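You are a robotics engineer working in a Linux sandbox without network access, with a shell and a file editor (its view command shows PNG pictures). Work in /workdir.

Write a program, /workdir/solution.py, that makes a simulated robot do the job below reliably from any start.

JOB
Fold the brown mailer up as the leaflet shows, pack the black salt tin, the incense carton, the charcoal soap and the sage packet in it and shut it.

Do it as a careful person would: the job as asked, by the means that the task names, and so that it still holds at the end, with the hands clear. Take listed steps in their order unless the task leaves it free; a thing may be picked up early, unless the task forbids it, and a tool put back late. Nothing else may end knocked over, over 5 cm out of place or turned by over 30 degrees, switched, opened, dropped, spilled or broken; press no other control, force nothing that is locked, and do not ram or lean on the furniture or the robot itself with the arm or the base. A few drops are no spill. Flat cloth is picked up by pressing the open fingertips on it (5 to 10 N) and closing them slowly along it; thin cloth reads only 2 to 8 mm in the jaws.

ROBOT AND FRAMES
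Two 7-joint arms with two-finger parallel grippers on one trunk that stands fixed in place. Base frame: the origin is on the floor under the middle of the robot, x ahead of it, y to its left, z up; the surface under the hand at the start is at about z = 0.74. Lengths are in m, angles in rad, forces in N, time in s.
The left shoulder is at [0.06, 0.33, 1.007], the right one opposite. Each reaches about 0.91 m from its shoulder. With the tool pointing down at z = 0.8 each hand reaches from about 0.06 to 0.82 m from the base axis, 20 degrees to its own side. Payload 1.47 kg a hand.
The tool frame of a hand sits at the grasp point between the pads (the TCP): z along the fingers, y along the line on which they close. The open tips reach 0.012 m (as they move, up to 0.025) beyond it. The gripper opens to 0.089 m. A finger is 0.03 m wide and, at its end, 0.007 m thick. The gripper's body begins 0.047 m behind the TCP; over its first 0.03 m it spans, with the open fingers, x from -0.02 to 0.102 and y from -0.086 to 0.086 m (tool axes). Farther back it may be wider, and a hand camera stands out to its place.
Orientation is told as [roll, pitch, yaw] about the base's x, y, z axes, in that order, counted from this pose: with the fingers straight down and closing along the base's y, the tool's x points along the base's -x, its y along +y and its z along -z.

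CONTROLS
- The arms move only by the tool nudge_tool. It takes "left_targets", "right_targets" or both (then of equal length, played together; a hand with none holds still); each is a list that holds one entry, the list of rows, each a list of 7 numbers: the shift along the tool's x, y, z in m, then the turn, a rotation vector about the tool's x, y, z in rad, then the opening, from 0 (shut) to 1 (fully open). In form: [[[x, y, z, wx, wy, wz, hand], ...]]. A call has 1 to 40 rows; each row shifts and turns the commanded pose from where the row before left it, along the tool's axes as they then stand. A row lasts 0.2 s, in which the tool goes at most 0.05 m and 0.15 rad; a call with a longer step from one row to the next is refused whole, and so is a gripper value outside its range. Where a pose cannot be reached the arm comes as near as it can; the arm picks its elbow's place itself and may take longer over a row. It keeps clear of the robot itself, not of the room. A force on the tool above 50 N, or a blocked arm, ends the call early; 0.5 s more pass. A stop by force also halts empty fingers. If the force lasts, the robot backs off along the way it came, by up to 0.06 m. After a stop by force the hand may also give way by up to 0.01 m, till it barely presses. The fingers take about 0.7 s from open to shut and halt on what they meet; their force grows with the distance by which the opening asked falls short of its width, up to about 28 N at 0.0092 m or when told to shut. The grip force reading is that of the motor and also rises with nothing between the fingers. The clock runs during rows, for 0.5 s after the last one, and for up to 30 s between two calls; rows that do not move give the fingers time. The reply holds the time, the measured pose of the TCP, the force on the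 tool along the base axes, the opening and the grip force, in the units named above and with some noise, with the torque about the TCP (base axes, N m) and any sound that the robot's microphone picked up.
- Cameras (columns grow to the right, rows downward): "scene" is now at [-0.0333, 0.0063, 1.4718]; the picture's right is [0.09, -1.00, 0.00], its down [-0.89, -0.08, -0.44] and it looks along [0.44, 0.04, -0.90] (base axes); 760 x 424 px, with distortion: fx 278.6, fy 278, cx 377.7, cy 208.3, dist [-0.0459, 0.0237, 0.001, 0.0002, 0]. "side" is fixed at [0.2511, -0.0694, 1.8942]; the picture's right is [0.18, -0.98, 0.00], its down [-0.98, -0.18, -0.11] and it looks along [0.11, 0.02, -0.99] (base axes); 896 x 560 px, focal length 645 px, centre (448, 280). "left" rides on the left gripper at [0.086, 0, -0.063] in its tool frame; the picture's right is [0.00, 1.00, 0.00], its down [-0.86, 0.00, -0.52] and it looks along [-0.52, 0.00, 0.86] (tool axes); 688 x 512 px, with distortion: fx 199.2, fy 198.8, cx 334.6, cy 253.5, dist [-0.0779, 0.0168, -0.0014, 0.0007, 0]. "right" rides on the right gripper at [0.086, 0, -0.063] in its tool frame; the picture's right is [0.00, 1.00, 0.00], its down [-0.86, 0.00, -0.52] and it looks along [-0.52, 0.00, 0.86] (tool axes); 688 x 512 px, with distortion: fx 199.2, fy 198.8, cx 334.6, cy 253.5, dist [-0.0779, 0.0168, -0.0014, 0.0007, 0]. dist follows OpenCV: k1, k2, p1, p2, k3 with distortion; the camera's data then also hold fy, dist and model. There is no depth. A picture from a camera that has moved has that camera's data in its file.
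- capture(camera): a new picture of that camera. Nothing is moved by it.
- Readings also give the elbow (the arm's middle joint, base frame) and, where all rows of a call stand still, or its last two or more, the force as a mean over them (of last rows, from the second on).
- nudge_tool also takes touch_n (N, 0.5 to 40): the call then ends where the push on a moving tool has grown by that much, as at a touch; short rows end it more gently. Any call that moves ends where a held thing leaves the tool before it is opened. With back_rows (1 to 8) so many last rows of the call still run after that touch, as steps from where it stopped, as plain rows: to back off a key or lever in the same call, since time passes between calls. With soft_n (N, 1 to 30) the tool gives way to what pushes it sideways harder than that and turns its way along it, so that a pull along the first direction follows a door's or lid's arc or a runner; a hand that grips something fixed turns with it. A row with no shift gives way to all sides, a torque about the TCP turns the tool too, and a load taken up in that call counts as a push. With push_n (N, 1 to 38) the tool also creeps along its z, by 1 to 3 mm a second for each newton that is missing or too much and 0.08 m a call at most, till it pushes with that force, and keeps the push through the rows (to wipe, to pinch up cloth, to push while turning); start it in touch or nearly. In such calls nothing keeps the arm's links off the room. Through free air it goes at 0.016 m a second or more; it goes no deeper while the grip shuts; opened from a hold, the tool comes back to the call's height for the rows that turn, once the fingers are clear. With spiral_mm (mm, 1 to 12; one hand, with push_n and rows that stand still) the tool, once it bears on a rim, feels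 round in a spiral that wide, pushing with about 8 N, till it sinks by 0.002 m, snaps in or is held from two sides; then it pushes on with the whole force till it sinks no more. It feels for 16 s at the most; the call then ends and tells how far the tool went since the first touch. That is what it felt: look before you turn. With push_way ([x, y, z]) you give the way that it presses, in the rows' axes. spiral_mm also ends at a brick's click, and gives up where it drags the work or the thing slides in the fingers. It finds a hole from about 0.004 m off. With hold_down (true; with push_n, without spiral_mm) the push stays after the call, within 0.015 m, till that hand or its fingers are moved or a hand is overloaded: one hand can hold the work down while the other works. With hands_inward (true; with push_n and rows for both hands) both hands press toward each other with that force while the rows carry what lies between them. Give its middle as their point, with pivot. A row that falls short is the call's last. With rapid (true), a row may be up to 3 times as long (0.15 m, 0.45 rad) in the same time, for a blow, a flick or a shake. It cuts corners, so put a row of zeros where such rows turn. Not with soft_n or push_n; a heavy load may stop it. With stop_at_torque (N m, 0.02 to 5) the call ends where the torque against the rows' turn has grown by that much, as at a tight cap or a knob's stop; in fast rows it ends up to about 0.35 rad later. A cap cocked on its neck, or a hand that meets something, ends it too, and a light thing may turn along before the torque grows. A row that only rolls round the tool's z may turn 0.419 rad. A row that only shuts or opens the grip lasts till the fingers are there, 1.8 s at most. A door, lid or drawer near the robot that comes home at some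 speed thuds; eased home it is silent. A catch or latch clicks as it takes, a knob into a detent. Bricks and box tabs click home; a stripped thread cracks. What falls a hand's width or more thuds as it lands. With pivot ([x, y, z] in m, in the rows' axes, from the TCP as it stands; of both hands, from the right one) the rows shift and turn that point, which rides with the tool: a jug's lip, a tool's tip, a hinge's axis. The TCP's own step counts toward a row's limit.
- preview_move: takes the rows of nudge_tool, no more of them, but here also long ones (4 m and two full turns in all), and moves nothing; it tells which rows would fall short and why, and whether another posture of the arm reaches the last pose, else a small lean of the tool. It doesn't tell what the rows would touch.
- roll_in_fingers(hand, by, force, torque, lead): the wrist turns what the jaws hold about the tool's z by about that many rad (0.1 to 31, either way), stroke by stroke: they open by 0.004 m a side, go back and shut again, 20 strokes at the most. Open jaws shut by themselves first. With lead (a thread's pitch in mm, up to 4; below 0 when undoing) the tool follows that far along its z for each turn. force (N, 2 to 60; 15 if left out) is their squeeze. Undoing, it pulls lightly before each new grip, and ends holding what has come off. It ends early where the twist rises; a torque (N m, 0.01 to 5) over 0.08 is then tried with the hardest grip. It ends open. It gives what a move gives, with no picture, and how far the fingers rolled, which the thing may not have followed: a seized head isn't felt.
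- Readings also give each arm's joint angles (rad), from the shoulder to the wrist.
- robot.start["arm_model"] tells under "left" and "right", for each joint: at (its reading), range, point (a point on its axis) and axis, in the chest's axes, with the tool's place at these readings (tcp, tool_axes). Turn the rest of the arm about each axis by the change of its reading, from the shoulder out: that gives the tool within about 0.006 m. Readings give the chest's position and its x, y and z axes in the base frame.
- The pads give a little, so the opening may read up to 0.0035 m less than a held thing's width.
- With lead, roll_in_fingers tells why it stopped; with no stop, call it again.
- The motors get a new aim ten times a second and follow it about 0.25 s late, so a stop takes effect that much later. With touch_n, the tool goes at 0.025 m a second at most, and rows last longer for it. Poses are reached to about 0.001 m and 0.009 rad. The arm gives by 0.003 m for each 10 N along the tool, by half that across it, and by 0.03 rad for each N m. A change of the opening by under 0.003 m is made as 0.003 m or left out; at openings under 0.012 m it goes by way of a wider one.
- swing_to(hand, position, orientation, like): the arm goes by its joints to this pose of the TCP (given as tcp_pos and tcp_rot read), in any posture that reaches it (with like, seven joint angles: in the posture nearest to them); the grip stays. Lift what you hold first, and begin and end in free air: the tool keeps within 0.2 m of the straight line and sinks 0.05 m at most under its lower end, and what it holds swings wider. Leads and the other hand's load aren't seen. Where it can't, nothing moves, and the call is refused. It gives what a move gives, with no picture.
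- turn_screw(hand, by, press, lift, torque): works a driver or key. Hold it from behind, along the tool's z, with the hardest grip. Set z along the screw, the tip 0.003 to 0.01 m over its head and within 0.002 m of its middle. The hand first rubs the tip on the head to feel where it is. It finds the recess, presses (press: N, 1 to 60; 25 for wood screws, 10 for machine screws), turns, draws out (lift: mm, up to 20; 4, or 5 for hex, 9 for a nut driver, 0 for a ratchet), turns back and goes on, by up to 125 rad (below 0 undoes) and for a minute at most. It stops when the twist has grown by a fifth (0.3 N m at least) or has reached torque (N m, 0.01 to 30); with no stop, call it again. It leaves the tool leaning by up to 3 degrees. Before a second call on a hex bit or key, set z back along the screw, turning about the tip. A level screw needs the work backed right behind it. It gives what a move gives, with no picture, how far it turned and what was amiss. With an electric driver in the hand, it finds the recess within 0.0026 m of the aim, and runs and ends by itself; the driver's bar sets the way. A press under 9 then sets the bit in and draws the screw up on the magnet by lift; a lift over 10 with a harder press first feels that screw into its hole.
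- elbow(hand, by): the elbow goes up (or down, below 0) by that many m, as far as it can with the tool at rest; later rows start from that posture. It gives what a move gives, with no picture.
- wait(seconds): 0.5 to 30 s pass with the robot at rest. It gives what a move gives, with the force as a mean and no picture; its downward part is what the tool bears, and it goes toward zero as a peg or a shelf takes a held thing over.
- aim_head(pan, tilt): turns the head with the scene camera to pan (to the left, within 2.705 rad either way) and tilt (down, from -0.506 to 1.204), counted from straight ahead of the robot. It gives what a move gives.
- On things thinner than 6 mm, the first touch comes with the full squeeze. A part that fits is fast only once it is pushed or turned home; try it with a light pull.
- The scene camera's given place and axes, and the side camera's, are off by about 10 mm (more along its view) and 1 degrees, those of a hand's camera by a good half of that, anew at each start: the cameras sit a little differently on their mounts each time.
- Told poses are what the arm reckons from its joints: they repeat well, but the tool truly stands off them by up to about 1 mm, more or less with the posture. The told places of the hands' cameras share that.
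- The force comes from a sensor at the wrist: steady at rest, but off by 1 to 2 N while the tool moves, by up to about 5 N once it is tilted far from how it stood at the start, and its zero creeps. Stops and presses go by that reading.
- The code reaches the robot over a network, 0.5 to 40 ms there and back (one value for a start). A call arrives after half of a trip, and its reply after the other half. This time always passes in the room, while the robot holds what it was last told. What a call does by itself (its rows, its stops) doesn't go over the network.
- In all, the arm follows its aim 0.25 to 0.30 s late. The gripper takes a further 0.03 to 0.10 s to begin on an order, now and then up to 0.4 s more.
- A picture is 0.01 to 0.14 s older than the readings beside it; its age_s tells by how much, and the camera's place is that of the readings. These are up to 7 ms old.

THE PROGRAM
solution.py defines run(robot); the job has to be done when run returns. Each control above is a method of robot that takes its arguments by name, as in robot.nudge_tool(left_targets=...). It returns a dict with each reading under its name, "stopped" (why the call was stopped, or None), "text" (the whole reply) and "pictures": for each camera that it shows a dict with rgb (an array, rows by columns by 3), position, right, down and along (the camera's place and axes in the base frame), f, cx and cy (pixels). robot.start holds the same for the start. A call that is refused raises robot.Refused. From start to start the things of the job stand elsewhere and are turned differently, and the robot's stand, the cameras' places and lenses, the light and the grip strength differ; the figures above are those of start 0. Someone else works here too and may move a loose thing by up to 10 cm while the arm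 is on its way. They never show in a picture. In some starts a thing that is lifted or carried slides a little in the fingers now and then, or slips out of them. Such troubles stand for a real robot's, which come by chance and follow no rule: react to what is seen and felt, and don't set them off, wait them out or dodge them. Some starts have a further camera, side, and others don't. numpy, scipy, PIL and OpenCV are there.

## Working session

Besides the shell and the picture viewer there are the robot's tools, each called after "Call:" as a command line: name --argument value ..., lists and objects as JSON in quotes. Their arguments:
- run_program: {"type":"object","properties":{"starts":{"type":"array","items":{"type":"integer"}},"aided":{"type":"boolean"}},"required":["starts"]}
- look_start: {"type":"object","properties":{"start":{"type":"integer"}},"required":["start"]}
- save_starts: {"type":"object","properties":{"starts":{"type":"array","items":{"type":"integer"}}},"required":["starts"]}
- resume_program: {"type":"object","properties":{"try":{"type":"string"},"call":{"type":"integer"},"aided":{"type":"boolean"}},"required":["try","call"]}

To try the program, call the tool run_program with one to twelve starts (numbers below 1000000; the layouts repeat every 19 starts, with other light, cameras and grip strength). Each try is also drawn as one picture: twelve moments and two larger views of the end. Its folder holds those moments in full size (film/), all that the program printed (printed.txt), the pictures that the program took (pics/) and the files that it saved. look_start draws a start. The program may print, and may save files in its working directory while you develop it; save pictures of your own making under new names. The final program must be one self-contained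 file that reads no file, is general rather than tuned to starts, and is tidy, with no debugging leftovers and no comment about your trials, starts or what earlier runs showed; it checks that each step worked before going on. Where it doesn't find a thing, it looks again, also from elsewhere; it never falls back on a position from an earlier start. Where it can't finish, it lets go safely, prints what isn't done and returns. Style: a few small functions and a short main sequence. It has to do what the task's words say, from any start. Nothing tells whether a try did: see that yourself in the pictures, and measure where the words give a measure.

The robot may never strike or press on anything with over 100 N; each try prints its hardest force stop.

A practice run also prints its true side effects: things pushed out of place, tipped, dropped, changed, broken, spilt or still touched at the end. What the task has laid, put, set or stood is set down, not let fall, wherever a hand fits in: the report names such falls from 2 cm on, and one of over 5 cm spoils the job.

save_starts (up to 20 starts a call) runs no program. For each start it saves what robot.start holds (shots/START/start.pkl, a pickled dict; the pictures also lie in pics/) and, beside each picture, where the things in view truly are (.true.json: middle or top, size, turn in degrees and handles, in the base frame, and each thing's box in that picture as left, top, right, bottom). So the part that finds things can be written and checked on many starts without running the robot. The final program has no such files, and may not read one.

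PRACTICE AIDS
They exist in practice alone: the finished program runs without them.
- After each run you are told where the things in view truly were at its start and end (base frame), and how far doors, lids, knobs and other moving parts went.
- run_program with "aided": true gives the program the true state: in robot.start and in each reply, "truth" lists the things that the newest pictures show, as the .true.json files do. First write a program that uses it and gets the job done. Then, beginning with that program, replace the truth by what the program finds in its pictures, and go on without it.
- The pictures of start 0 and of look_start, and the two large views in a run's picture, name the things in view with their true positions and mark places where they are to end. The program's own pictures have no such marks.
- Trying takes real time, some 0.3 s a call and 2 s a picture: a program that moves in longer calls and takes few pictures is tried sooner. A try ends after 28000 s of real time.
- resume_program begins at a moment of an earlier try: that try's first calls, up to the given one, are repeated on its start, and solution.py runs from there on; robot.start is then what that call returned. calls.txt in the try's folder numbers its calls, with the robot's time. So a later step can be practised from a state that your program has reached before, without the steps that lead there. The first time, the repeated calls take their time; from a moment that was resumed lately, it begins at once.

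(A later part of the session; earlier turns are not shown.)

```bash
cd /workdir/dev/f; cat see.py room.py mailer.py
```

```text
TABLE = .74         # height of the table top
BOARD = .003        # thickness of the mailer's board


def mirrored(half):
    return half + [(u, -v) for u, v in half[::-1]]


# The blank, laid flat: for each panel the one it hangs on, a point and the direction of that crease, and its outline.
PANELS = {
    'floor': (None, None, None, mirrored([(-.0563, .0932), (.0563, .0932)])),
    'front': ('floor', (-.0563, 0), (0, 1), mirrored([(-.111, .003), (-.1195, .01), (-.1195, .0898), (-.0563, .0898)])),
    'back': ('floor', (.0563, 0), (0, -1), mirrored([(.0563, .0898), (.1195, .0898)])),
    'lid': ('back', (.1195, 0), (0, -1), mirrored([(.1195, .082), (.229, .082)])),
    'tuck': ('lid', (.229, 0), (0, -1), mirrored([(.229, .077), (.269, .077), (.28, .072), (.2855, .061)]))}
for side, s in SIDE.items():
    for name, parent, outline in (
            ('wall', 'floor', [(-.058, .0932), (-.058, .1564), (.058, .1564), (.058, .0932)]),
            ('rim', side + ' wall', [(-.054, .1564), (-.054, .1631), (.054, .1631), (.054, .1564)]),
            ('lining', side + ' rim', [(-.054, .1631), (-.0505, .225), (.0505, .225), (.054, .1631)]),
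            ('front ear', 'front', [(-.1163, .0898), (-.1163, .12), (-.1, .1423), (-.06, .1423), (-.06, .0898)]),
            ('back ear', 'back', [(.06, .0898), (.06, .1423), (.1, .1423), (.1163, .12), (.1163, .0898)]),
            ('wing', 'lid', [(.1215, .082), (.127, .101), (.137, .114), (.153, .127), (.169, .136), (.204, .136), (.2215, .082)])):
        PANELS[f'{side} {name}'] = (parent, (0, s * outline[0][1]), (s, 0), [(u, s * v) for u, v in outline[::s]])


def along(outline, step):
    """Points along a clockwise outline, and the outward direction at each."""
    points, outward = [], []
    for a, b in zip(np.array(outline), np.roll(outline, -1, 0)):
        n = int(max(1, np.linalg.norm(b - a) / step))
        points += [(*(a + (b - a) * (i + .5) / n), 0) for i in range(n)]
        outward += [vec(a[1] - b[1], b[0] - a[0], 0) / np.linalg.norm(b - a)] * n
    return np.array(points), np.array(outward)


EDGES = {name: along(panel[3], .005) for name, panel in PANELS.items()}


def panels(place, angles):
    """Axes and origin of each panel, with the floor at place (x, y, yaw) and the creases folded by these angles."""
    out = {'floor': (rot('z', place[2]), vec(*place[:2], TABLE + BOARD / 2))}
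    for name, (parent, point, axis, _) in list(PANELS.items())[1:]:
        (R, t), Q, point = out[parent], turned(np.radians(angles.get(name, 0)) * vec(*axis, 0)), vec(*point, 0)
        out[name] = R @ Q, t + R @ (point - Q @ point)
    return out


def edges(place, angles):
    """Points on all panels' edges, with the outward direction and the panel's normal at each."""
    parts = [(EDGES[n][0] @ R.T + t, EDGES[n][1] @ R.T, np.tile(R[:, 2], (len(EDGES[n][0]), 1))) for n, (R, t) in panels(place, angles).items()]
    return [np.vstack(p) for p in zip(*parts)]


class View:
    """A picture from a hand's camera. Its mounting error (shift and turn) is shared by all its views."""

    def __init__(self, picture, mount):
        self.mount, self.position = mount, np.array(picture['position'])
        self.axes = np.array([picture[k] for k in ('right', 'down', 'along')])
        self.focal, self.centre = vec(picture['f'], picture.get('fy', picture['f'])), vec(picture['cx'], picture['cy'])
        self.dist = picture.get('dist', [0] * 5)
        self.rgb = cv2.GaussianBlur(picture['rgb'].astype(np.float32), (0, 0), .6)
        red, _, blue = cv2.split(self.rgb)
        self.brown, self.shade = (red - blue) / (red + blue + 40), np.log(self.rgb + 20)
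        table = self.sample(self.shade, self.project(np.mgrid[.3:.7:20j, -.5:.5:50j, TABLE:1].T.reshape(1, -1, 3)))[0]
        table = table[table[:, 1] > 4.5]
        if len(table):
            self.shade -= np.median(table[np.argsort(table[:, 0] - table[:, 2])[:len(table) // 2 + 1]], 0)

    def project(self, points):
        X = ((points - self.position) @ self.axes.T - self.mount[:3]) @ turned(self.mount[3:])
        x, y = (X[..., i] / np.maximum(X[..., 2], .01) for i in (0, 1))
        (k1, k2, p1, p2, k3), r = self.dist, x * x + y * y
        bent = np.stack([x * k + 2 * p1 * x * y + p2 * (r + 2 * x * x), y * k + p1 * (r + 2 * y * y) + 2 * p2 * x * y], -1)
        return np.clip(bent * self.focal + self.centre, -2000, 2000)

    def sample(self, image, pixels):
        """The image's values at these pixels; NaN beyond its border."""
        grid = pixels.reshape(-1, pixels.shape[-2], 2).astype(np.float32)
        out = cv2.remap(image, grid, None, cv2.INTER_LINEAR, borderValue=[np.nan] * 4)
        return out.reshape(pixels.shape[:-1] + image.shape[2:])

    def across(self, points, outward, normal):
        """Pixels of edge points, and the outward direction across the edge in the picture."""
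        at = self.project(points)
        run = self.project(points + np.cross(normal, outward) * 1e-4) - at
        way = run[..., ::-1] * (1, -1) / (np.linalg.norm(run, axis=-1, keepdims=True) + 1e-12)
        return at, way * np.sign(((self.project(points + outward * 1e-4) - at) * way).sum(-1, keepdims=True))

    def outline(self, place, angles, span):
        """Match the mailer's outline with the brown in the picture: which edge points, on which face, lie where."""
        points, outward, normal = edges(place, angles)
        at, way = self.across(points, outward, normal)
        face = np.sign(((self.project(points + normal * 1e-4) - at) * way).sum(1, keepdims=True)) * BOARD / 2
        cover = np.zeros_like(self.brown)
        for part in np.split(at, np.cumsum([len(e[0]) for e in EDGES.values()])[:-1]):
            cv2.fillConvexPoly(cover, cv2.convexHull(np.round(part * 16).astype(np.int32)), 1, shift=4)
        at, steps = self.project(points + normal * face), np.arange(-span - 1.5, span + 1.6, .5)
        line = at[:, None] + way[:, None] * steps[:, None]
        brown = self.sample(self.brown, line)
        fall = np.nan_to_num(brown[:, :-4] - brown[:, 4:])
        best = fall[:, 1:-1].argmax(1) + 1
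        a, b, c = (fall[np.arange(len(at)), best + i] for i in (-1, 0, 1))
        offset = steps[best + 2] + .25 * (c - a) / np.maximum(2 * b - a - c, 1e-6)
        good = (b > .06) & (b >= np.maximum(a, c)) & (self.sample(cover, line)[:, steps >= 2].max(1) == 0)
        return good, face[good], (at + way * offset[:, None])[good], way[good]


def fit_mailer(views, place, angles, loose=(), mounts=(), spans=(10, 5, 3, 2)):
    """Bring the model's outline onto the pictures; frees the place, the loose angles and the given camera mounts."""
    angles, count = dict(angles), len(loose)
    first = np.r_[place, [angles.get(n, 0) for n in loose], np.ravel(mounts)]
    scale = np.r_[.01, .01, 5, [5] * count, [.006, .006, .006, .012, .012, .012] * len(mounts)]

    def misses(x, matches):
        state = first + x * scale
        angles.update(zip(loose, state[3:]))
        for mount, value in zip(mounts, state[3 + count:].reshape(-1, 6)):
            mount[:] = value
        points, _, normal = edges(state[:3], angles)
        return np.concatenate([((v.project(points[good] + normal[good] * face) - at) * way).sum(1)
                               for v, (good, face, at, way) in zip(views, matches)] + [x * .3])

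    x = np.zeros(len(first))
    for span in spans:
        matches = [v.outline((first + x * scale)[:3], angles, span) for v in views]
        x = least_squares(misses, x, args=(matches,), loss='cauchy', f_scale=span / 4, max_nfev=8).x
        miss = misses(x, matches)[:-len(x)]
    return (first + x * scale)[:3], angles, miss, matches


def search_mailer(views, angles, place, spread):
    """Rough place of the mailer within this spread (x, y, yaw): where brown lies inside its edges and none outside."""
    points, outward, _ = (part[::7] for part in edges((0, 0, 0), angles))
    for step in (vec(.02, .02, 8), vec(.005, .005, 2)):
        xs, ys, yaws = (np.arange(c - h, c + h + d / 2, d) for c, h, d in zip(place, spread, step))
        shifts, best = np.stack(np.meshgrid(xs, ys, [0]), -1).reshape(-1, 1, 3), -np.inf
        probes = np.vstack([points - outward * step[0] * .8, points + outward * step[0] * .8])
        for yaw in yaws:
            brown = np.array([v.sample(v.brown, v.project(probes @ rot('z', yaw).T + shifts)) for v in views])
            score = np.nan_to_num(np.clip(brown / .1 - 1, 0, 1), nan=.5).sum(0) @ np.repeat([1, -.6], len(points))
            if score.max() > best:
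                best, place = score.max(), vec(*shifts[score.argmax(), 0, :2], yaw)
        spread = step
    return place


def block(long, wide):
    return mirrored([(-long / 2, wide / 2), (long / 2, wide / 2)])


def placed(points, place):
    return np.array(points)[..., :2] @ rot('z', place[2])[:2, :2].T + place[:2]


class Map:
    """What the views show of a level patch, seen from straight above: its edges and its colour."""

    def __init__(self, views, centre, half, z, cell):
        axes = [np.arange(c - h, c + h, cell) for c, h in zip(centre, half)]
        self.cell, self.grid = cell, np.stack(np.meshgrid(*axes, [z], indexing='ij'), -1)[:, :, 0]
        shades = np.array([view.sample(view.shade, view.project(self.grid)) for view in views])
        slope = (np.gradient(shades, axis=1) + 1j * np.gradient(shades, axis=2)) * (1 / cell)
        edges = (slope ** 2).sum(-1) * (1 / ((np.abs(slope) ** 2).sum(-1) + 30 ** 2))
        self.edges = np.nansum(edges, 0) / np.maximum(np.isfinite(edges).sum(0), 1)
        self.colour = np.ma.median(np.ma.masked_invalid(shades), 0).filled(0)

    def like(self, colour):
        """How near each spot comes to this colour, from 0 to 1; brightness counts less, as things may glare."""
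        off = cv2.GaussianBlur(self.colour, (0, 0), .005 / self.cell) - colour
        light = off.mean(-1)
        return 1 / (1 + ((off - light[..., None]) ** 2).sum(-1) / .12 ** 2 + (light / .4) ** 2)

    def match(self, outline, yaws, tint=None, allowed=1):
        """Score and place (x, y, yaw) at which an outline fits best the edges and, if given, a map of its tint."""
        def total(image, kernel):
            return cv2.filter2D(image.astype(np.float32), -1, kernel.astype(np.float32), borderType=cv2.BORDER_CONSTANT)

        size, best = int(np.linalg.norm(outline, axis=1).max() / self.cell) + 3, (-1, None)
        for yaw in yaws:
            area = np.zeros((2 * size + 1,) * 2, np.float32)
            corners = placed(outline, vec(0, 0, yaw)) / self.cell + size
            cv2.fillPoly(area, [np.round(corners[:, ::-1] * 16).astype(np.int32)], 1, shift=4)
            du, dv = np.gradient(cv2.GaussianBlur(area, (0, 0), .7))
            rim = (du + 1j * dv) ** 2 / (du ** 2 + dv ** 2).sum()
            score = (total(self.edges.real, rim.real) + total(self.edges.imag, rim.imag)) * allowed
            if tint is not None:
                score *= total(tint, area / area.sum())
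            if score.max() > best[0]:
                best = score.max(), vec(*self.grid.reshape(-1, 3)[score.argmax(), :2], yaw)
        return best


class Good:
    """One of the things to be packed: its shape and colour, how it is held and where it goes."""

    def __init__(self, name, outline, colour, width, spot, ahead, lean):
        self.name, self.outline, self.colour, self.width = name, outline, colour, width
        self.spot, self.ahead, self.lean = spot, ahead, lean
        self.round, self.place = len(outline) > 4, None


HIGH = .019         # height of all four things
DISC = [(.0245 * np.cos(a), -.0245 * np.sin(a)) for a in np.arange(24) * np.pi / 12]
DESK, STAND = (.58, 1.23), (.193, .42)      # sizes of the table and of the leaflet's foot


def goods():
    """In the order of packing. The jaws close along each outline's second axis; colours are relative to the table's."""
    return [Good('incense carton', block(.066, .036), (-.12, -.39, -.1), .036, (.016, .031), .012, -8),
            Good('charcoal soap', block(.06, .038), (.12, .12, .09), .038, (.018, -.031), .012, -9),
            Good('sage packet', block(.03, .072), (-.09, 0, -.21), .072, (-.031, 0), 0, 0),
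            Good('black salt tin', DISC, (-.58, -.65, -.77), .049, (.016, 0), 0, -15)]


def apart(points, others):
    """Distance from each point to the nearest of the others, seen from above."""
    return cKDTree(np.reshape(others, (-1, np.shape(others)[-1]))[:, :2]).query(np.array(points)[..., :2])[0]


BODY = vec(*[(x, s * y, z) for s in (1, -1) for x, y, z in (        # corners of a hand and its camera, in tool axes
    (.105, .022, -.056), (.018, .086, -.045), (-.018, .086, -.045), (.037, .05, -.077), (-.058, .02, -.077), (-.04, .05, -.077))])
BLANK = edges((0, 0, 0), {})[0][::3]
BESIDE = np.mgrid[-.05:.131:.02, -.32:.321:.02].T.reshape(-1, 2)    # where the hands work low down beside the mailer


class Room:
    """The table, the walls round it, the leaflet's stand and the things to be packed."""

    def __init__(self, views, blank):
        self.goods = goods()
        top = Map(views, (.5, 0), (.45, .85), TABLE, .005)
        self.desk = top.match(block(*DESK), [0])[1]
        self.front = self.desk[0] - DESK[0] / 2
        warm = np.clip((top.colour[..., 0] - top.colour[..., 2]) / .1, 0, 1) * (apart(top.grid, placed(BLANK, blank)) > .055)
        on_desk = (np.abs(top.grid[..., :2] - self.desk[:2]) < np.subtract(DESK, STAND) / 2 + .02).all(-1)
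        self.stand = top.match(block(*STAND), range(-30, 31, 2), warm, on_desk)[1] - (.01, -.007, 0)

    def free(self, points):
        """How far points keep from the walls and the leaflet, which leans back."""
        h = points[..., 2] - TABLE if points.shape[-1] > 2 else 0
        u, v = np.moveaxis((points[..., :2] - self.stand[:2]) @ rot('z', self.stand[2])[:2, :2], -1, 0)
        leaflet = np.maximum(np.maximum(.5 * h - u - STAND[0] / 2, np.abs(v) - STAND[1] / 2), h - .28)
        return np.minimum(leaflet, np.minimum(self.front + DESK[0] - points[..., 0], DESK[1] / 2 - np.abs(points[..., 1] - self.desk[1])))

    def find(self, good, views, centre=None, half=.15, z=TABLE + HIGH):
        """Look for a thing's top on the whole table or round a spot; its place, or None."""
        centre, half = (self.desk, np.divide(DESK, 2)) if centre is None else (centre, (half, half))
        top = Map(views, centre, half, z, .0025)
        score, place = top.match(good.outline, [0] if good.round else range(0, 180, 10), top.like(good.colour) ** 2, self.free(top.grid) > .02)
        if score < .1:
            return None
        top = Map(views, place, (.06, .06), z, .0007)
        return tuple(top.match(good.outline, [0] if good.round else place[2] + np.arange(-8, 9, 2), None, apart(top.grid, [place]) < .008)[1])

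    def seek(self, good, views):
        place = self.find(good, views)
        if place is None:
            raise Stuck(f'the {good.name} is not to be seen')
        return place


def arm_length(hand, points):
    return apart(points, [(.06, SIDE[hand] * .33)])


def work_place(room):
    """Where the mailer is best folded: square to the robot, in easy reach, with room for the hands all round."""
    def fault(place):
        sides = room.free(placed([(u, v) for u in (-.05, .09) for v in np.arange(-.3, .41, .05)], place)).min()
        return (max(0, .02 - sides) + max(0, .035 - room.free(placed(BLANK, place)).min())
                + max(0, arm_length('left', placed((.3, .025), place)) - .71) + .02 * np.hypot(2 * (place[0] - .4), place[1] - .04))

    return min((vec(room.front + x, y, 0) for x in np.arange(.14, .205, .01) for y in np.arange(.04, .2, .01)), key=fault)


def slide_path(room, start, end):
    """Places through which the flat blank can slide, bowed aside as far as the leaflet and the walls demand."""
    end = end + (0, 0, 360 * np.round((start[2] - end[2]) / 360))
    t = np.linspace(0, 1, 25)[:, None]
    bow = np.minimum(1, 4 * np.minimum(t, 1 - t))

    def fault(path):
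        points = np.array([placed(BLANK[::2], p) for p in path])
        free, over = room.free(points).min(1), room.front - points[..., 0].min(1)
        return (np.maximum(0, min(.02, free[0]) - free).sum() + np.maximum(0, over - max(.05, over[0])).sum() * .3
                + .02 * np.linalg.norm(np.diff(path[:, :2], axis=0), axis=1).sum())

    return min((start + (end - start) * t + bow * (x, y, 0) for x in np.arange(-4, 4) * .025 for y in np.arange(-2, 7) * .025), key=fault)


PRESS = [(-.09, .05), (-.09, -.05), (.175, 0), (.255, 0), (0, .195), (0, -.195), (0, .125), (0, -.125)]


def stroke(room, path):
    """Two spots on the blank for the left and the right hand, and how much of the path they can take it along."""
    def usable(hand, spot):
        at = np.array([placed(spot, p) for p in path])
        p, R, _ = Frame((0, 0, 0)).pose((0, 0, 0), OUT[hand])
        body = (p + BODY * (1, .6, 1) @ R.T) + np.pad(at, ((0, 0), (0, 1)))[:, None]
        return ((at[:, 0] > room.front + .03) & (room.free(body).min(1) > .025) & (np.abs(arm_length(hand, at) - .47) < .21)
                & (SIDE[hand] * at[:, 1] > -.12)), at

    options = []
    for a, c in permutations(PRESS, 2):
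        (left, p), (right, q) = usable('left', a), usable('right', c)
        span = np.linalg.norm(p[0] - q[0])
        good = left & right & (p[:, 1] - q[:, 1] > .16) & (np.abs(path[:, 2] - path[0, 2]) < 50) & (span > .24)
        options.append((np.cumprod(good).sum(), span, a, c))
    count, _, a, c = max(options)
    return {'left': a, 'right': c}, path[:count]


def parking(room, good, busy):
    """The nearest free spot for a thing that lies in the way, and the hand that reaches both."""
    spots = np.mgrid[room.front + .05:.7:.01, -.55:.55:.01].T.reshape(-1, 2)
    others, options = [g.place for g in room.goods if g is not good], []
    for hand in HANDS:
        lacks = [.08 - apart(spots, busy), .11 - apart(spots, others), .15 - room.free(spots), np.abs(arm_length(hand, spots) - .46) - .17,
                 -.05 - SIDE[hand] * spots[:, 1], -.05 - SIDE[hand] * good.place[1], arm_length(hand, good.place) - .68]
        fault = sum(np.maximum(0, lack) for lack in lacks) + .02 * apart(spots, [good.place])
        options.append((fault.min(), hand, spots[fault.argmin()]))
    return min(options)[1:]


class Mailer(Frame):
    """The mailer as last seen: its origin is under the middle of its floor, u points to the lid, v to the left."""

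    def __init__(self, b, place):
        super().__init__(place)
        self.b, self.angles = b, {}

    def look(self, expected=()):
        """Take a picture with each hand and bring the place and the folded creases up to date."""
        self.angles.update(expected)
        views = [self.b.view(h) for h in HANDS]
        self.place, self.angles, _, _ = fit_mailer(views, self.place, self.angles, list(self.angles))
        return views


def survey(b, higher=0.):
    """Pictures of the whole table from both hands, each turned four ways."""
    views = []
    for hand in HANDS:
        b.rise(hand, TABLE + .38)
    for x, y, z, yaw in ((.36, .22, .39, 15), (.38, .25, .36, 90), (.36, .22, .29, 180), (.34, .18, .27, 270)):
        for hand in HANDS:
            b.swing(hand, Frame((0, 0, 0)).pose((x, SIDE[hand] * y, z + higher), SIDE[hand] * yaw, (0, 0), FULL))
        views += [b.view(h) for h in HANDS]
    return views


def calibrate(b, views):
    """Find the flat blank, and from its known shape how the cameras sit on the hands."""
    place = search_mailer(views[:2], {}, vec(.45, 0, 0), vec(.24, .4, 176))
    return fit_mailer(views, place, {}, mounts=list(b.mount.values()), spans=(12, 8, 4, 2, 2))[0]


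def home(b, hand, M, yaw=None, over=.12):
    """Take a hand up and out to its own side, open it and set its posture afresh."""
    b.rise(hand, TABLE + over)
    p, R, gap = M.pose((-.03, SIDE[hand] * .26, .2), OUT[hand] if yaw is None else yaw, (0, 0), FULL)
    if abs(b.now[hand + '_joint angles'][6]) > 2:
        b.move(hand, [b.here(hand, (0, 0, max(0, p[2] - b.aim[hand][0][2])), gap)])
    else:
        Q = b.aim[hand][1]
        b.move(hand, [(p, turned(np.cross(Q[:, 2], R[:, 2])) @ Q, gap)])
    b.swing(hand, (p, R, gap))


def slide(b, spots, path, force=9):
    """Press on the blank with both hands and take it along a path."""
    def poses(places, z):
        return {h: [Frame((*placed(spots[h], p), 0)).pose((0, 0, z[h]), OUT[h]) for p in places] for h in HANDS}

    b.go(poses(path[:1], dict.fromkeys(HANDS, .17)))
    for hand in HANDS:
        b.swing(hand, b.here(hand))
    b.go(poses(path[:1], dict.fromkeys(HANDS, .02)))
    b.go(poses(path[:1], dict.fromkeys(HANDS, -.005)), touch_n=3)
    z = {h: Frame(path[0]).tip(b.pose(h), 0)[2] for h in HANDS}
    for _ in range(3):
        z = {h: z[h] - (force - b.force(h)[2]) * .0004 for h in HANDS}
        b.go(poses(path[[0] * 3], z))
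    b.go(poses(path, z), step=.005, touch_n=15)
    b.go(poses(path[-1:], dict.fromkeys(HANDS, .17)))


def make_room(b, M, room):
    """Slide the blank to where it can be folded, and first put aside what lies in the way."""
    work = Frame(work_place(room))
    for _ in range(14):
        for hand in HANDS:
            home(b, hand, work)
        M.place = search_mailer([b.view(h) for h in HANDS], {}, M.place, vec(.1, .1, 32))
        M.look()
        off = np.hypot(*(M.place - work.place)[:2]) > .01 or abs((M.place[2] + 180) % 360 - 180) > 3
        path = slide_path(room, M.place, work.place) if off else M.place[None]
        busy = np.vstack([placed(BLANK, p) for p in path] + [placed(BESIDE, path[-1])])
        in_the_way = [g for g in room.goods if apart(g.place, busy) < .06]
        if in_the_way:
            park(b, M, room, in_the_way[0], busy)
        elif off:
            spots, path = stroke(room, path)
            if len(path) < 2:
                break
            slide(b, spots, path)
            M.place = path[-1]
        else:
            return
    raise Stuck('there is no room to fold the mailer')
```

```bash
cd /workdir/dev/f; cat pack.py fold.py
```

```text
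GRIP = .011         # height of the fingertips over the foot of a thing that they hold
CARRY = .043        # and over the table while they carry it


class Slipped(Exception):
    """The thing has left the fingers."""


def grip_pose(good, place, z, gap):
    return Frame(place).pose((-good.ahead, 0, z), 0, (good.lean, 0), gap)


def best_grip(b, M, room, good, hand, spots=()):
    """The thing's place with the yaw at which the hand is freest, there and at any further spots."""
    others = [placed(along(g.outline, .01)[0], g.place) for g in room.goods if g is not good and g.place is not None] or [(0, 0)]
    mailer = edges(M.place, M.angles)[0]
    mailer = cKDTree(mailer * (mailer[:, 2:] > TABLE + .01))

    def fault(yaw):
        total = .005 * abs((SIDE[hand] * yaw + 140) % 360 - 180) / 180
        for spot in (good.place, *spots):
            p, R, gap = grip_pose(good, (*spot[:2], yaw + b.arm[hand].swept(good.place, spot)), GRIP, min(good.width + .03, FULL))
            tips = p + vec(*[(x, y, .02) for x in (-.015, 0, .015) for y in (-gap / 2 - .006, gap / 2 + .006)]) @ R.T
            body = np.vstack([tips, p + BODY @ R.T])
            lacks = .025 - room.free(body).min(), .03 - mailer.query(body)[0].min(), .015 - apart(tips, np.vstack(others)).min()
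            total += np.maximum(0, lacks).sum() + b.arm[hand].solve(p, R)[1]
        return total

    return vec(*good.place[:2], min(good.place[2] + np.arange(0, 360, 20 if good.round else 180), key=fault))


def hover(b, M, room, good, hand, spots):
    """Bring the open hand right over a thing, wherever it lies now; returns the place of the grip."""
    for _ in range(6):
        place = best_grip(b, M, room, good, hand, spots)
        b.rise(hand, TABLE + .21)
        b.swing(hand, grip_pose(good, place, .2, FULL))
        views = [b.view(hand)]
        b.move(hand, [grip_pose(good, place, .09, FULL)], touch_n=10)
        good.place = room.find(good, [b.view(hand)], place) or room.find(good, views, place) or room.seek(good, survey(b, .05))
        turn = 0 if good.round else (good.place[2] - place[2] + 90) % 180 - 90
        if np.hypot(*np.subtract(good.place, place)[:2]) < .015 and abs(turn) < 12:
            return vec(*good.place[:2], place[2] + turn)
    raise Stuck(f'the {good.name} is out of reach')


def pick(b, M, room, good, hand, spots=()):
    """Grip a thing gently; returns the place of the grip."""
    wide = min(good.width + .03, FULL)
    for _ in range(5):
        place = hover(b, M, room, good, hand, spots)
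        b.move(hand, [grip_pose(good, place, .04, wide)])
        if b.move(hand, [grip_pose(good, place, GRIP, wide)], touch_n=6):
            continue
        b.move(hand, [b.here(hand, gap=good.width + .004)])
        for squeeze in (.003, .006):
            b.move(hand, [b.here(hand, gap=good.width - squeeze)] * 6)
            if b.now[hand + '_gripper_force'] > (12 if good.round else 3):
                break
        if b.holds(hand) and abs(b.now[hand + '_opening'] - good.width) < .005:
            return place
        b.move(hand, [b.here(hand, gap=wide)] * 3)
    raise Stuck(f'the {good.name} could not be picked up')


def carry(b, good, hand, way, **options):
    """Move with a thing in the fingers, and keep track of where it is."""
    b.move(hand, way, **{'step': .02, **options})
    p, R = b.pose(hand)
    good.place = (*(p - R[:, 0] * good.ahead)[:2], np.degrees(np.arctan2(-R[0, 1], R[1, 1])))
    if not b.holds(hand):
        raise Slipped


def set_down(b, good, hand, place, floor=0.):
    """Lower a held thing till it stands, let go and rise."""
    carry(b, good, hand, [grip_pose(good, place, floor + CARRY, b.gap[hand])], touch_n=8)
    carry(b, good, hand, [grip_pose(good, place, floor + GRIP - .001, b.gap[hand])], step=.002, touch_n=4)
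    b.move(hand, [b.here(hand, gap=good.width + .005)] * 4)
    b.move(hand, [grip_pose(good, place, z, good.width + .005) for z in (.035, .09)], step=.01)


def park(b, M, room, good, busy):
    """Put a thing that lies in the way aside."""
    hand, spot = parking(room, good, busy)
    place = pick(b, M, room, good, hand, [spot])
    spot = (*spot, place[2] + b.arm[hand].swept(place, spot))
    with suppress(Slipped):
        carry(b, good, hand, [grip_pose(good, p, CARRY, b.gap[hand]) for p in (place, spot)])
        set_down(b, good, hand, spot)
        return
    hover(b, M, room, good, hand, ())


def bring(b, M, good, hand, place):
    """Carry a thing low over the table to the side of the box, turn it square and lift it over the wall."""
    s, gap = SIDE[hand], b.gap[hand]
    gate = M.pose((-.025, s * .235, CARRY + .005), s * 30, (good.lean, 0), gap)
    carry(b, good, hand, [grip_pose(good, place, CARRY, gap), (gate[0], rot('z', b.arm[hand].swept(place, gate[0])) @ b.aim[hand][1], gap)])
    b.swing(hand, gate)
    carry(b, good, hand, [b.here(hand)])
    carry(b, good, hand, [M.pose((-.03, s * .16, .09), s * 15, (good.lean, 0), gap), M.pose((-.025, s * .08, .09), 0, (good.lean, 0), gap),
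                          grip_pose(good, M.spot(good.spot), .09, gap)])


def spread(b, hand, M):
    """Push the carton and the soap apart by opening the fingers between them, to make room for the tin."""
    def at(z, gap):
        return M.pose((.016, 0, z), 0, (-14, 0), gap)

    b.move(hand, [at(.05, 0)] * 4)
    if not b.move(hand, [at(.013, 0)], touch_n=6):
        b.move(hand, [at(.013, g) for g in (*np.arange(.004, .063, .004), .062, .062, .062, .055)])
    b.move(hand, [at(.09, b.gap[hand])], step=.01)


def look_inside(b, M, room, good, hand):
    """Where a thing lies on the box's floor (u, v), or None."""
    b.move(hand, [b.here(hand, (0, 0, .13 - M.tip(b.aim[hand], b.gap[hand])[2])), M.pose((-.005, 0, .13), 0, (-14, 0), FULL)])
    seen = room.find(good, M.look(), M.place, .09, TABLE + BOARD + HIGH)
    spot = seen and (np.subtract(seen, M.place) @ M.R)[:2]
    return spot if seen and (np.abs(spot) < (.045, .075)).all() else None


def pack(b, M, room, good):
    """Put a thing on its spot in the box."""
    for _ in range(5):
        hand = 'left' if good.place[1] > M.place[1] else 'right'
        place = pick(b, M, room, good, hand)
        with suppress(Slipped):
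            bring(b, M, good, hand, place)
            M.look()
            set_down(b, good, hand, M.spot(good.spot), BOARD)
            if 'soap' in good.name:
                spread(b, hand, M)
        inside = apart([good.place], [M.place]) < .13 and look_inside(b, M, room, good, hand) is not None
        home(b, hand, M, SIDE[hand] * 40)
        if inside:
            good.place = None
            return
    raise Stuck(f'the {good.name} could not be packed')


def hold(b, hand, M, u, v, lean=(0, 0), gap=0., over=.05, yaw=None):
    """Hold the mailer down on the table at a flat spot."""
    def at(z):
        return M.pose((u, v, z), OUT[hand] if yaw is None else yaw, lean, gap)

    b.move(hand, [at(over)])
    b.settle(hand, at(.025))
    b.move(hand, [at(.012)])
    b.hold_down(hand, 35)
    M.look()


def pry_once(b, hand, c, length, top, push, gap=.04):
    """Press a pad on the edge of a flat flap and lift it by friction; True if it held."""
    lean = np.degrees(.0042 / gap)
    b.move(hand, [c.place(length + .01, .04, lean, gap)])
    b.settle(hand, c.place(length + .01, .008, lean, gap))
    b.touch(hand, (0, 0, -.02))
    z = c.tip(b.pose(hand), gap)[1]
    out, r, dz = c.frame.R @ np.r_[c.out, 0], length, 0
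    for _ in range(8):
        b.move(hand, [c.place(r, z + dz, lean, gap)] * 3, step=.004)
        force, lifted = b.force(hand), c.tip(b.pose(hand), gap)[1] - z
        if abs(push - force @ out) < .15 * push and lifted < .0004:
            break
        r -= np.clip(push - force @ out, -5, 5) * .0007
        dz -= lifted if lifted > .0002 else -.0003 * max(0, force[2] - 1)
    for deg in np.linspace(0, top, int(top / 6) + 1)[1:]:
        b.move(hand, [c.arc(r, deg, lean, gap, z + dz)] * 3, step=.004)
        felt = b.force(hand) @ (out * np.cos(np.radians(deg)) + vec(0, 0, np.sin(np.radians(deg))))
        if felt < .25 * push:
            break
        r -= np.clip(push - felt, -2, 2) * .0007
    b.move(hand, [c.arc(r + .002, deg * .6, lean, gap, z + dz), c.arc(length + .012, deg / 3, lean, gap, z)], step=.005)
    return felt >= .25 * push


def pry(b, hand, c, length, top, push):
    if not any(pry_once(b, hand, c, length, top, push) for _ in range(4)):
        raise Stuck('a flap would not lift')


def sweep(c, table, first, last, z=.001):
    """Poses along a table of (angle, radius, lean) about a crease."""
    deg, r, lean = np.array(table).T
    return [c.arc(np.interp(t, deg, r), t, np.interp(t, deg, lean), FULL, z) for t in np.linspace(first, last, int(abs(last - first) / 5) + 1)]


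def front_wall(b, M):
    b.swing('left', M.pose((-.11, 0, .09), -90, (0, 0), FULL))
    hold(b, 'right', M, .018, -.045, (20, 0))
    pry(b, 'left', Crease(M, (-.0563, -.03), (-1, 0), -90), .0632, 40, 11.5)
    M.look({'front': 15})
    c = Crease(M, (-.0563, .068), (-1, 0), -90)
    b.move('left', [c.place(.08, .02, 12)])
    b.settle('left', c.place(.075, .004, 12))
    table = [(0, .057, 12), (20, .054, 12), (45, .048, 12), (70, .045, 12), (160, .045, 12)]
    b.move('left', sweep(c, table, 0, 0, .003), step=.005)
    b.move('left', sweep(c, table, 0, 146, .003) + sweep(c, table, 146, 146, .003) * 15 + sweep(c, table, 146, 65, .003), step=.01)
    home(b, 'left', M)
    M.look({'front': 81, 'left front ear': -6, 'right front ear': -6})


def back_wall(b, M):
    b.rise('right', TABLE + .05)
    hold(b, 'right', M, .15, -.005, (-15, 0))
    b.move('left', [M.pose((.27, .13, .08), -90, (0, 0), .04)])
    pry(b, 'left', Crease(M, (.229, .025), (1, 0), -90), .056, 32, 11.5)
    M.angles['tuck'] = 10
    b.rise('right', TABLE + .05)
    b.move('right', [M.pose((.09, -.02, .04), 90, (0, 0), .05), M.pose((.02, -.12, .04), 90, (0, -8), .05)])
    hold(b, 'right', M, 0, -.19, (0, -8), .05, over=.04)
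    c = Crease(M, (.0563, 0), (1, 0), -90)
    b.move('left', [c.place(.24, .03, 6)])
    b.settle('left', c.place(.24, .002, 6))
    table = [(0, .2245, 6), (10, .2237, 8), (30, .222, 15), (45, .2205, 22), (60, .216, 24), (80, .203, 15), (110, .199, 5), (180, .199, 5)]
    b.move('left', sweep(c, table, 0, 0), step=.005)
    b.move('left', sweep(c, table, 0, 149) + sweep(c, table, 149, 149) * 25 + sweep(c, table, 149, 72), step=.02)
    home(b, 'left', M, over=.28)
    M.look({'back': 81, 'lid': 1, 'left back ear': -3, 'right back ear': -3})


def back_ear(b, hand, M):
    """Reach in from the side, under the lid's wing, and draw the ear round with the far finger."""
    s = SIDE[hand]
    way = [M.pose((u, s * v, z), OUT[hand], (back, s * out), .025, s) for u, v, z, back, out in (
        (.07, .2, .1, -12, 35), (.086, .175, .045, -12, 35), (.086, .135, .021, -12, 35), (.056, .135, .021, -12, 35), (.04, .13, .02, -12, 32),
        (.028, .118, .019, -10, 20), (.022, .102, .017, -10, 8), (.021, .088, .016, -10, 0), (.023, .077, .016, -10, -3), (.0305, .069, .016, -10, -3))]
    b.move(hand, way[:1])
    b.settle(hand, way[1])
    b.move(hand, way[2:] + way[-1:] * 12 + way[-2:-6:-1], step=.008)
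    b.move(hand, [M.pose((.02, s * .15, .03), OUT[hand], (-10, s * 20), .025, s), M.pose((0, s * .18, .1), OUT[hand], (-5, s * 10), .025, s)])
    home(b, hand, M)
    M.look({hand + ' back ear': 83})


def front_ear(b, hand, M):
    """Push the ear round with shut fingers, low down so that the wall isn't tipped over."""
    s = SIDE[hand]

    def at(deg, z=.011):
        r, a = np.interp(deg, (-40, 0), (.05, .04)), np.radians(deg)
        return M.pose((r * np.sin(a) - .063, s * (.0898 + r * np.cos(a)), z), s * 30,
                      (np.interp(deg, (30, 70), (-8, 0)), s * np.interp(deg, (0, 45), (0, 12))))

    b.swing(hand, at(-40, .18))
    b.settle(hand, at(-40, .07))
    b.move(hand, [at(t) for t in [*range(-40, 121, 8), *[121] * 12, *range(115, 30, -8)]], step=.012)
    home(b, hand, M)
    M.look({hand + ' front ear': 83})


def side_up(b, hand, M):
    """Raise a side wall, with the other hand on the mailer's floor."""
    s, other = SIDE[hand], OTHER[hand]

    def at(d, z):
        return M.pose((-.025, s * (.0932 + d), z), 180, (np.interp(d, (0, .1), (-8, 0)), s * np.interp(d, (.06, .12), (12, 22))))

    home(b, other, M, -s * 40, over=.17)
    b.move(other, [M.pose((-.01, -s * .05, .17))])
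    hold(b, other, M, -.003, -s * .03, over=.1, yaw=0)
    b.swing(hand, M.pose((-.02, s * .26, .17), 180, (0, 0), .04))
    pry(b, hand, Crease(M, (-.012, s * .1564), (0, s), 180), .0693, 55, 6)
    b.move(hand, [b.here(hand, (0, 0, .015)), at(.16, .04)])
    b.settle(hand, at(.145, .004))
    way = [at(d, z) for d, z in ((.131, .004), (.122, .013), (.113, .024), (.1, .04), (.08, .06), (.055, .08), (.03, .092), (.005, .098), (-.02, .097))]
    b.move(hand, way + way[-1:] * 10, step=.008, touch_n=12)
    b.move(hand, [at(d, z) for d, z in ((.005, .098), (.05, .085), (.12, .06), (.13, .16))], step=.01)
    home(b, hand, M)
    home(b, other, M, over=.17)
    M.look({hand + ' wall': 46, hand + ' rim': 25, hand + ' lining': 0})


def hold_ears(b, hand, M, push=11):
    """Draw the front and back walls upright by the slanted ends of the ears on this side, and keep them so."""
    def at(deg, dz, v=.091):
        a = np.radians(deg)
        return M.pose((0, SIDE[hand] * v, .0665 * np.cos(a) + dz), OUT[hand], (-2, 0), 2 * (.0503 - .0665 * np.sin(a)))

    b.move(hand, [at(18, .1, .07), at(18, .03, .07), at(18, .02)])
    b.settle(hand, at(18, .014))
    b.touch(hand, (0, 0, -.025), 3)
    dz = b.pose(hand)[0][2] - at(18, 0)[0][2]
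    for deg in (18, 18, 22, 26, 30, 34, 38, 41):
        dz -= np.clip(push - b.force(hand)[2], -5, 6) * .0004
        b.move(hand, [at(deg, dz)] * 3)
    b.move(hand, [b.here(hand)] * 6, push_n=14, hold_down=True)
    M.look({'front': 88, 'back': 88})


def roll_in(b, hand, M):
    """Roll a side wall's lining over the ears and down into the box, and press till its tabs click into the floor."""
    s = SIDE[hand]

    def at(d, z, gap=0., lean=0, yaw=0):
        return M.pose((-.008, s * (.0932 + d), z), s * yaw, (0, s * lean), gap, -s)

    b.swing(hand, at(.135, .18, yaw=40))
    b.settle(hand, at(.135, .06, yaw=40))
    b.move(hand, [at(.08, .075, yaw=30), at(.04, .081, yaw=15), at(.012, .079)], step=.01)
    # Shut fingers crease the narrow rim; then one finger backs the wall while the other bends the lining down.
    b.move(hand, [at(.003, .079), at(-.004, .078), at(-.011, .073), at(-.017, .063)], step=.002)
    b.move(hand, [at(-.017, .073, gap) for gap in np.linspace(0, .036, 10)], step=.004)
    b.move(hand, [at(-.019, .057, .036, 8, 8), *(at(-.018, .056, gap, 8, 8) for gap in (.031, .026, .021, .021)), at(-.016, .049, .019, 4, 4)], step=.002)
    b.move(hand, [at(-.016, .049, .019, 4, 4), at(-.024, .043, .028), at(-.028, .022, .032), at(-.028, .008, .032)], step=.004)
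    # The tabs find their slots only if the lining is drawn downward while it is pinched.
    b.clicks = 0
    b.move(hand, [at(.0015 - gap, .021 - .4 * gap, gap) for gap in np.arange(.03, .011, -.003)])
    for _ in range(2):
        b.move(hand, [at(-.0105, .017, .012)] * 3)
        b.move(hand, [at(-.0034 - gap / 2, z, gap) for gap, z in zip(np.repeat((.009, .006, .003), 7), np.linspace(.017, .002, 21))])
        b.move(hand, [at(-.0049, .008, .003)] + [at(-.0125, .008, .018)] * 4)
        if b.clicks:
            break
    b.move(hand, [at(-.0185, .009, .03)] * 2)
    b.rise(hand, TABLE + .11)
    b.settle(hand, at(-.004, .08))
    b.hold_down(hand, 20)
    if not b.clicks:
        raise Stuck(f'the {hand} wall did not lock')
    M.angles.update({name: 90 for name in ('front', 'back', *(f'{hand} {p}' for p in ('wall', 'rim', 'lining', 'front ear', 'back ear')))})


def fold_up(b, M):
    for hand in HANDS:
        home(b, hand, M)
    front_wall(b, M)
    back_wall(b, M)
    back_ear(b, 'left', M)
    front_ear(b, 'left', M)
    home(b, 'right', M)
    hold(b, 'left', M, 0, .19, (0, 8), .05, over=.04)
    back_ear(b, 'right', M)
    front_ear(b, 'right', M)
    home(b, 'left', M)
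    for hand in HANDS:
        side_up(b, hand, M)
    hold_ears(b, 'right', M)
    roll_in(b, 'left', M)
    home(b, 'right', M, over=.17)
    M.look()
    roll_in(b, 'right', M)
    for hand in HANDS:
        home(b, hand, M, over=.17)
    M.look()
```

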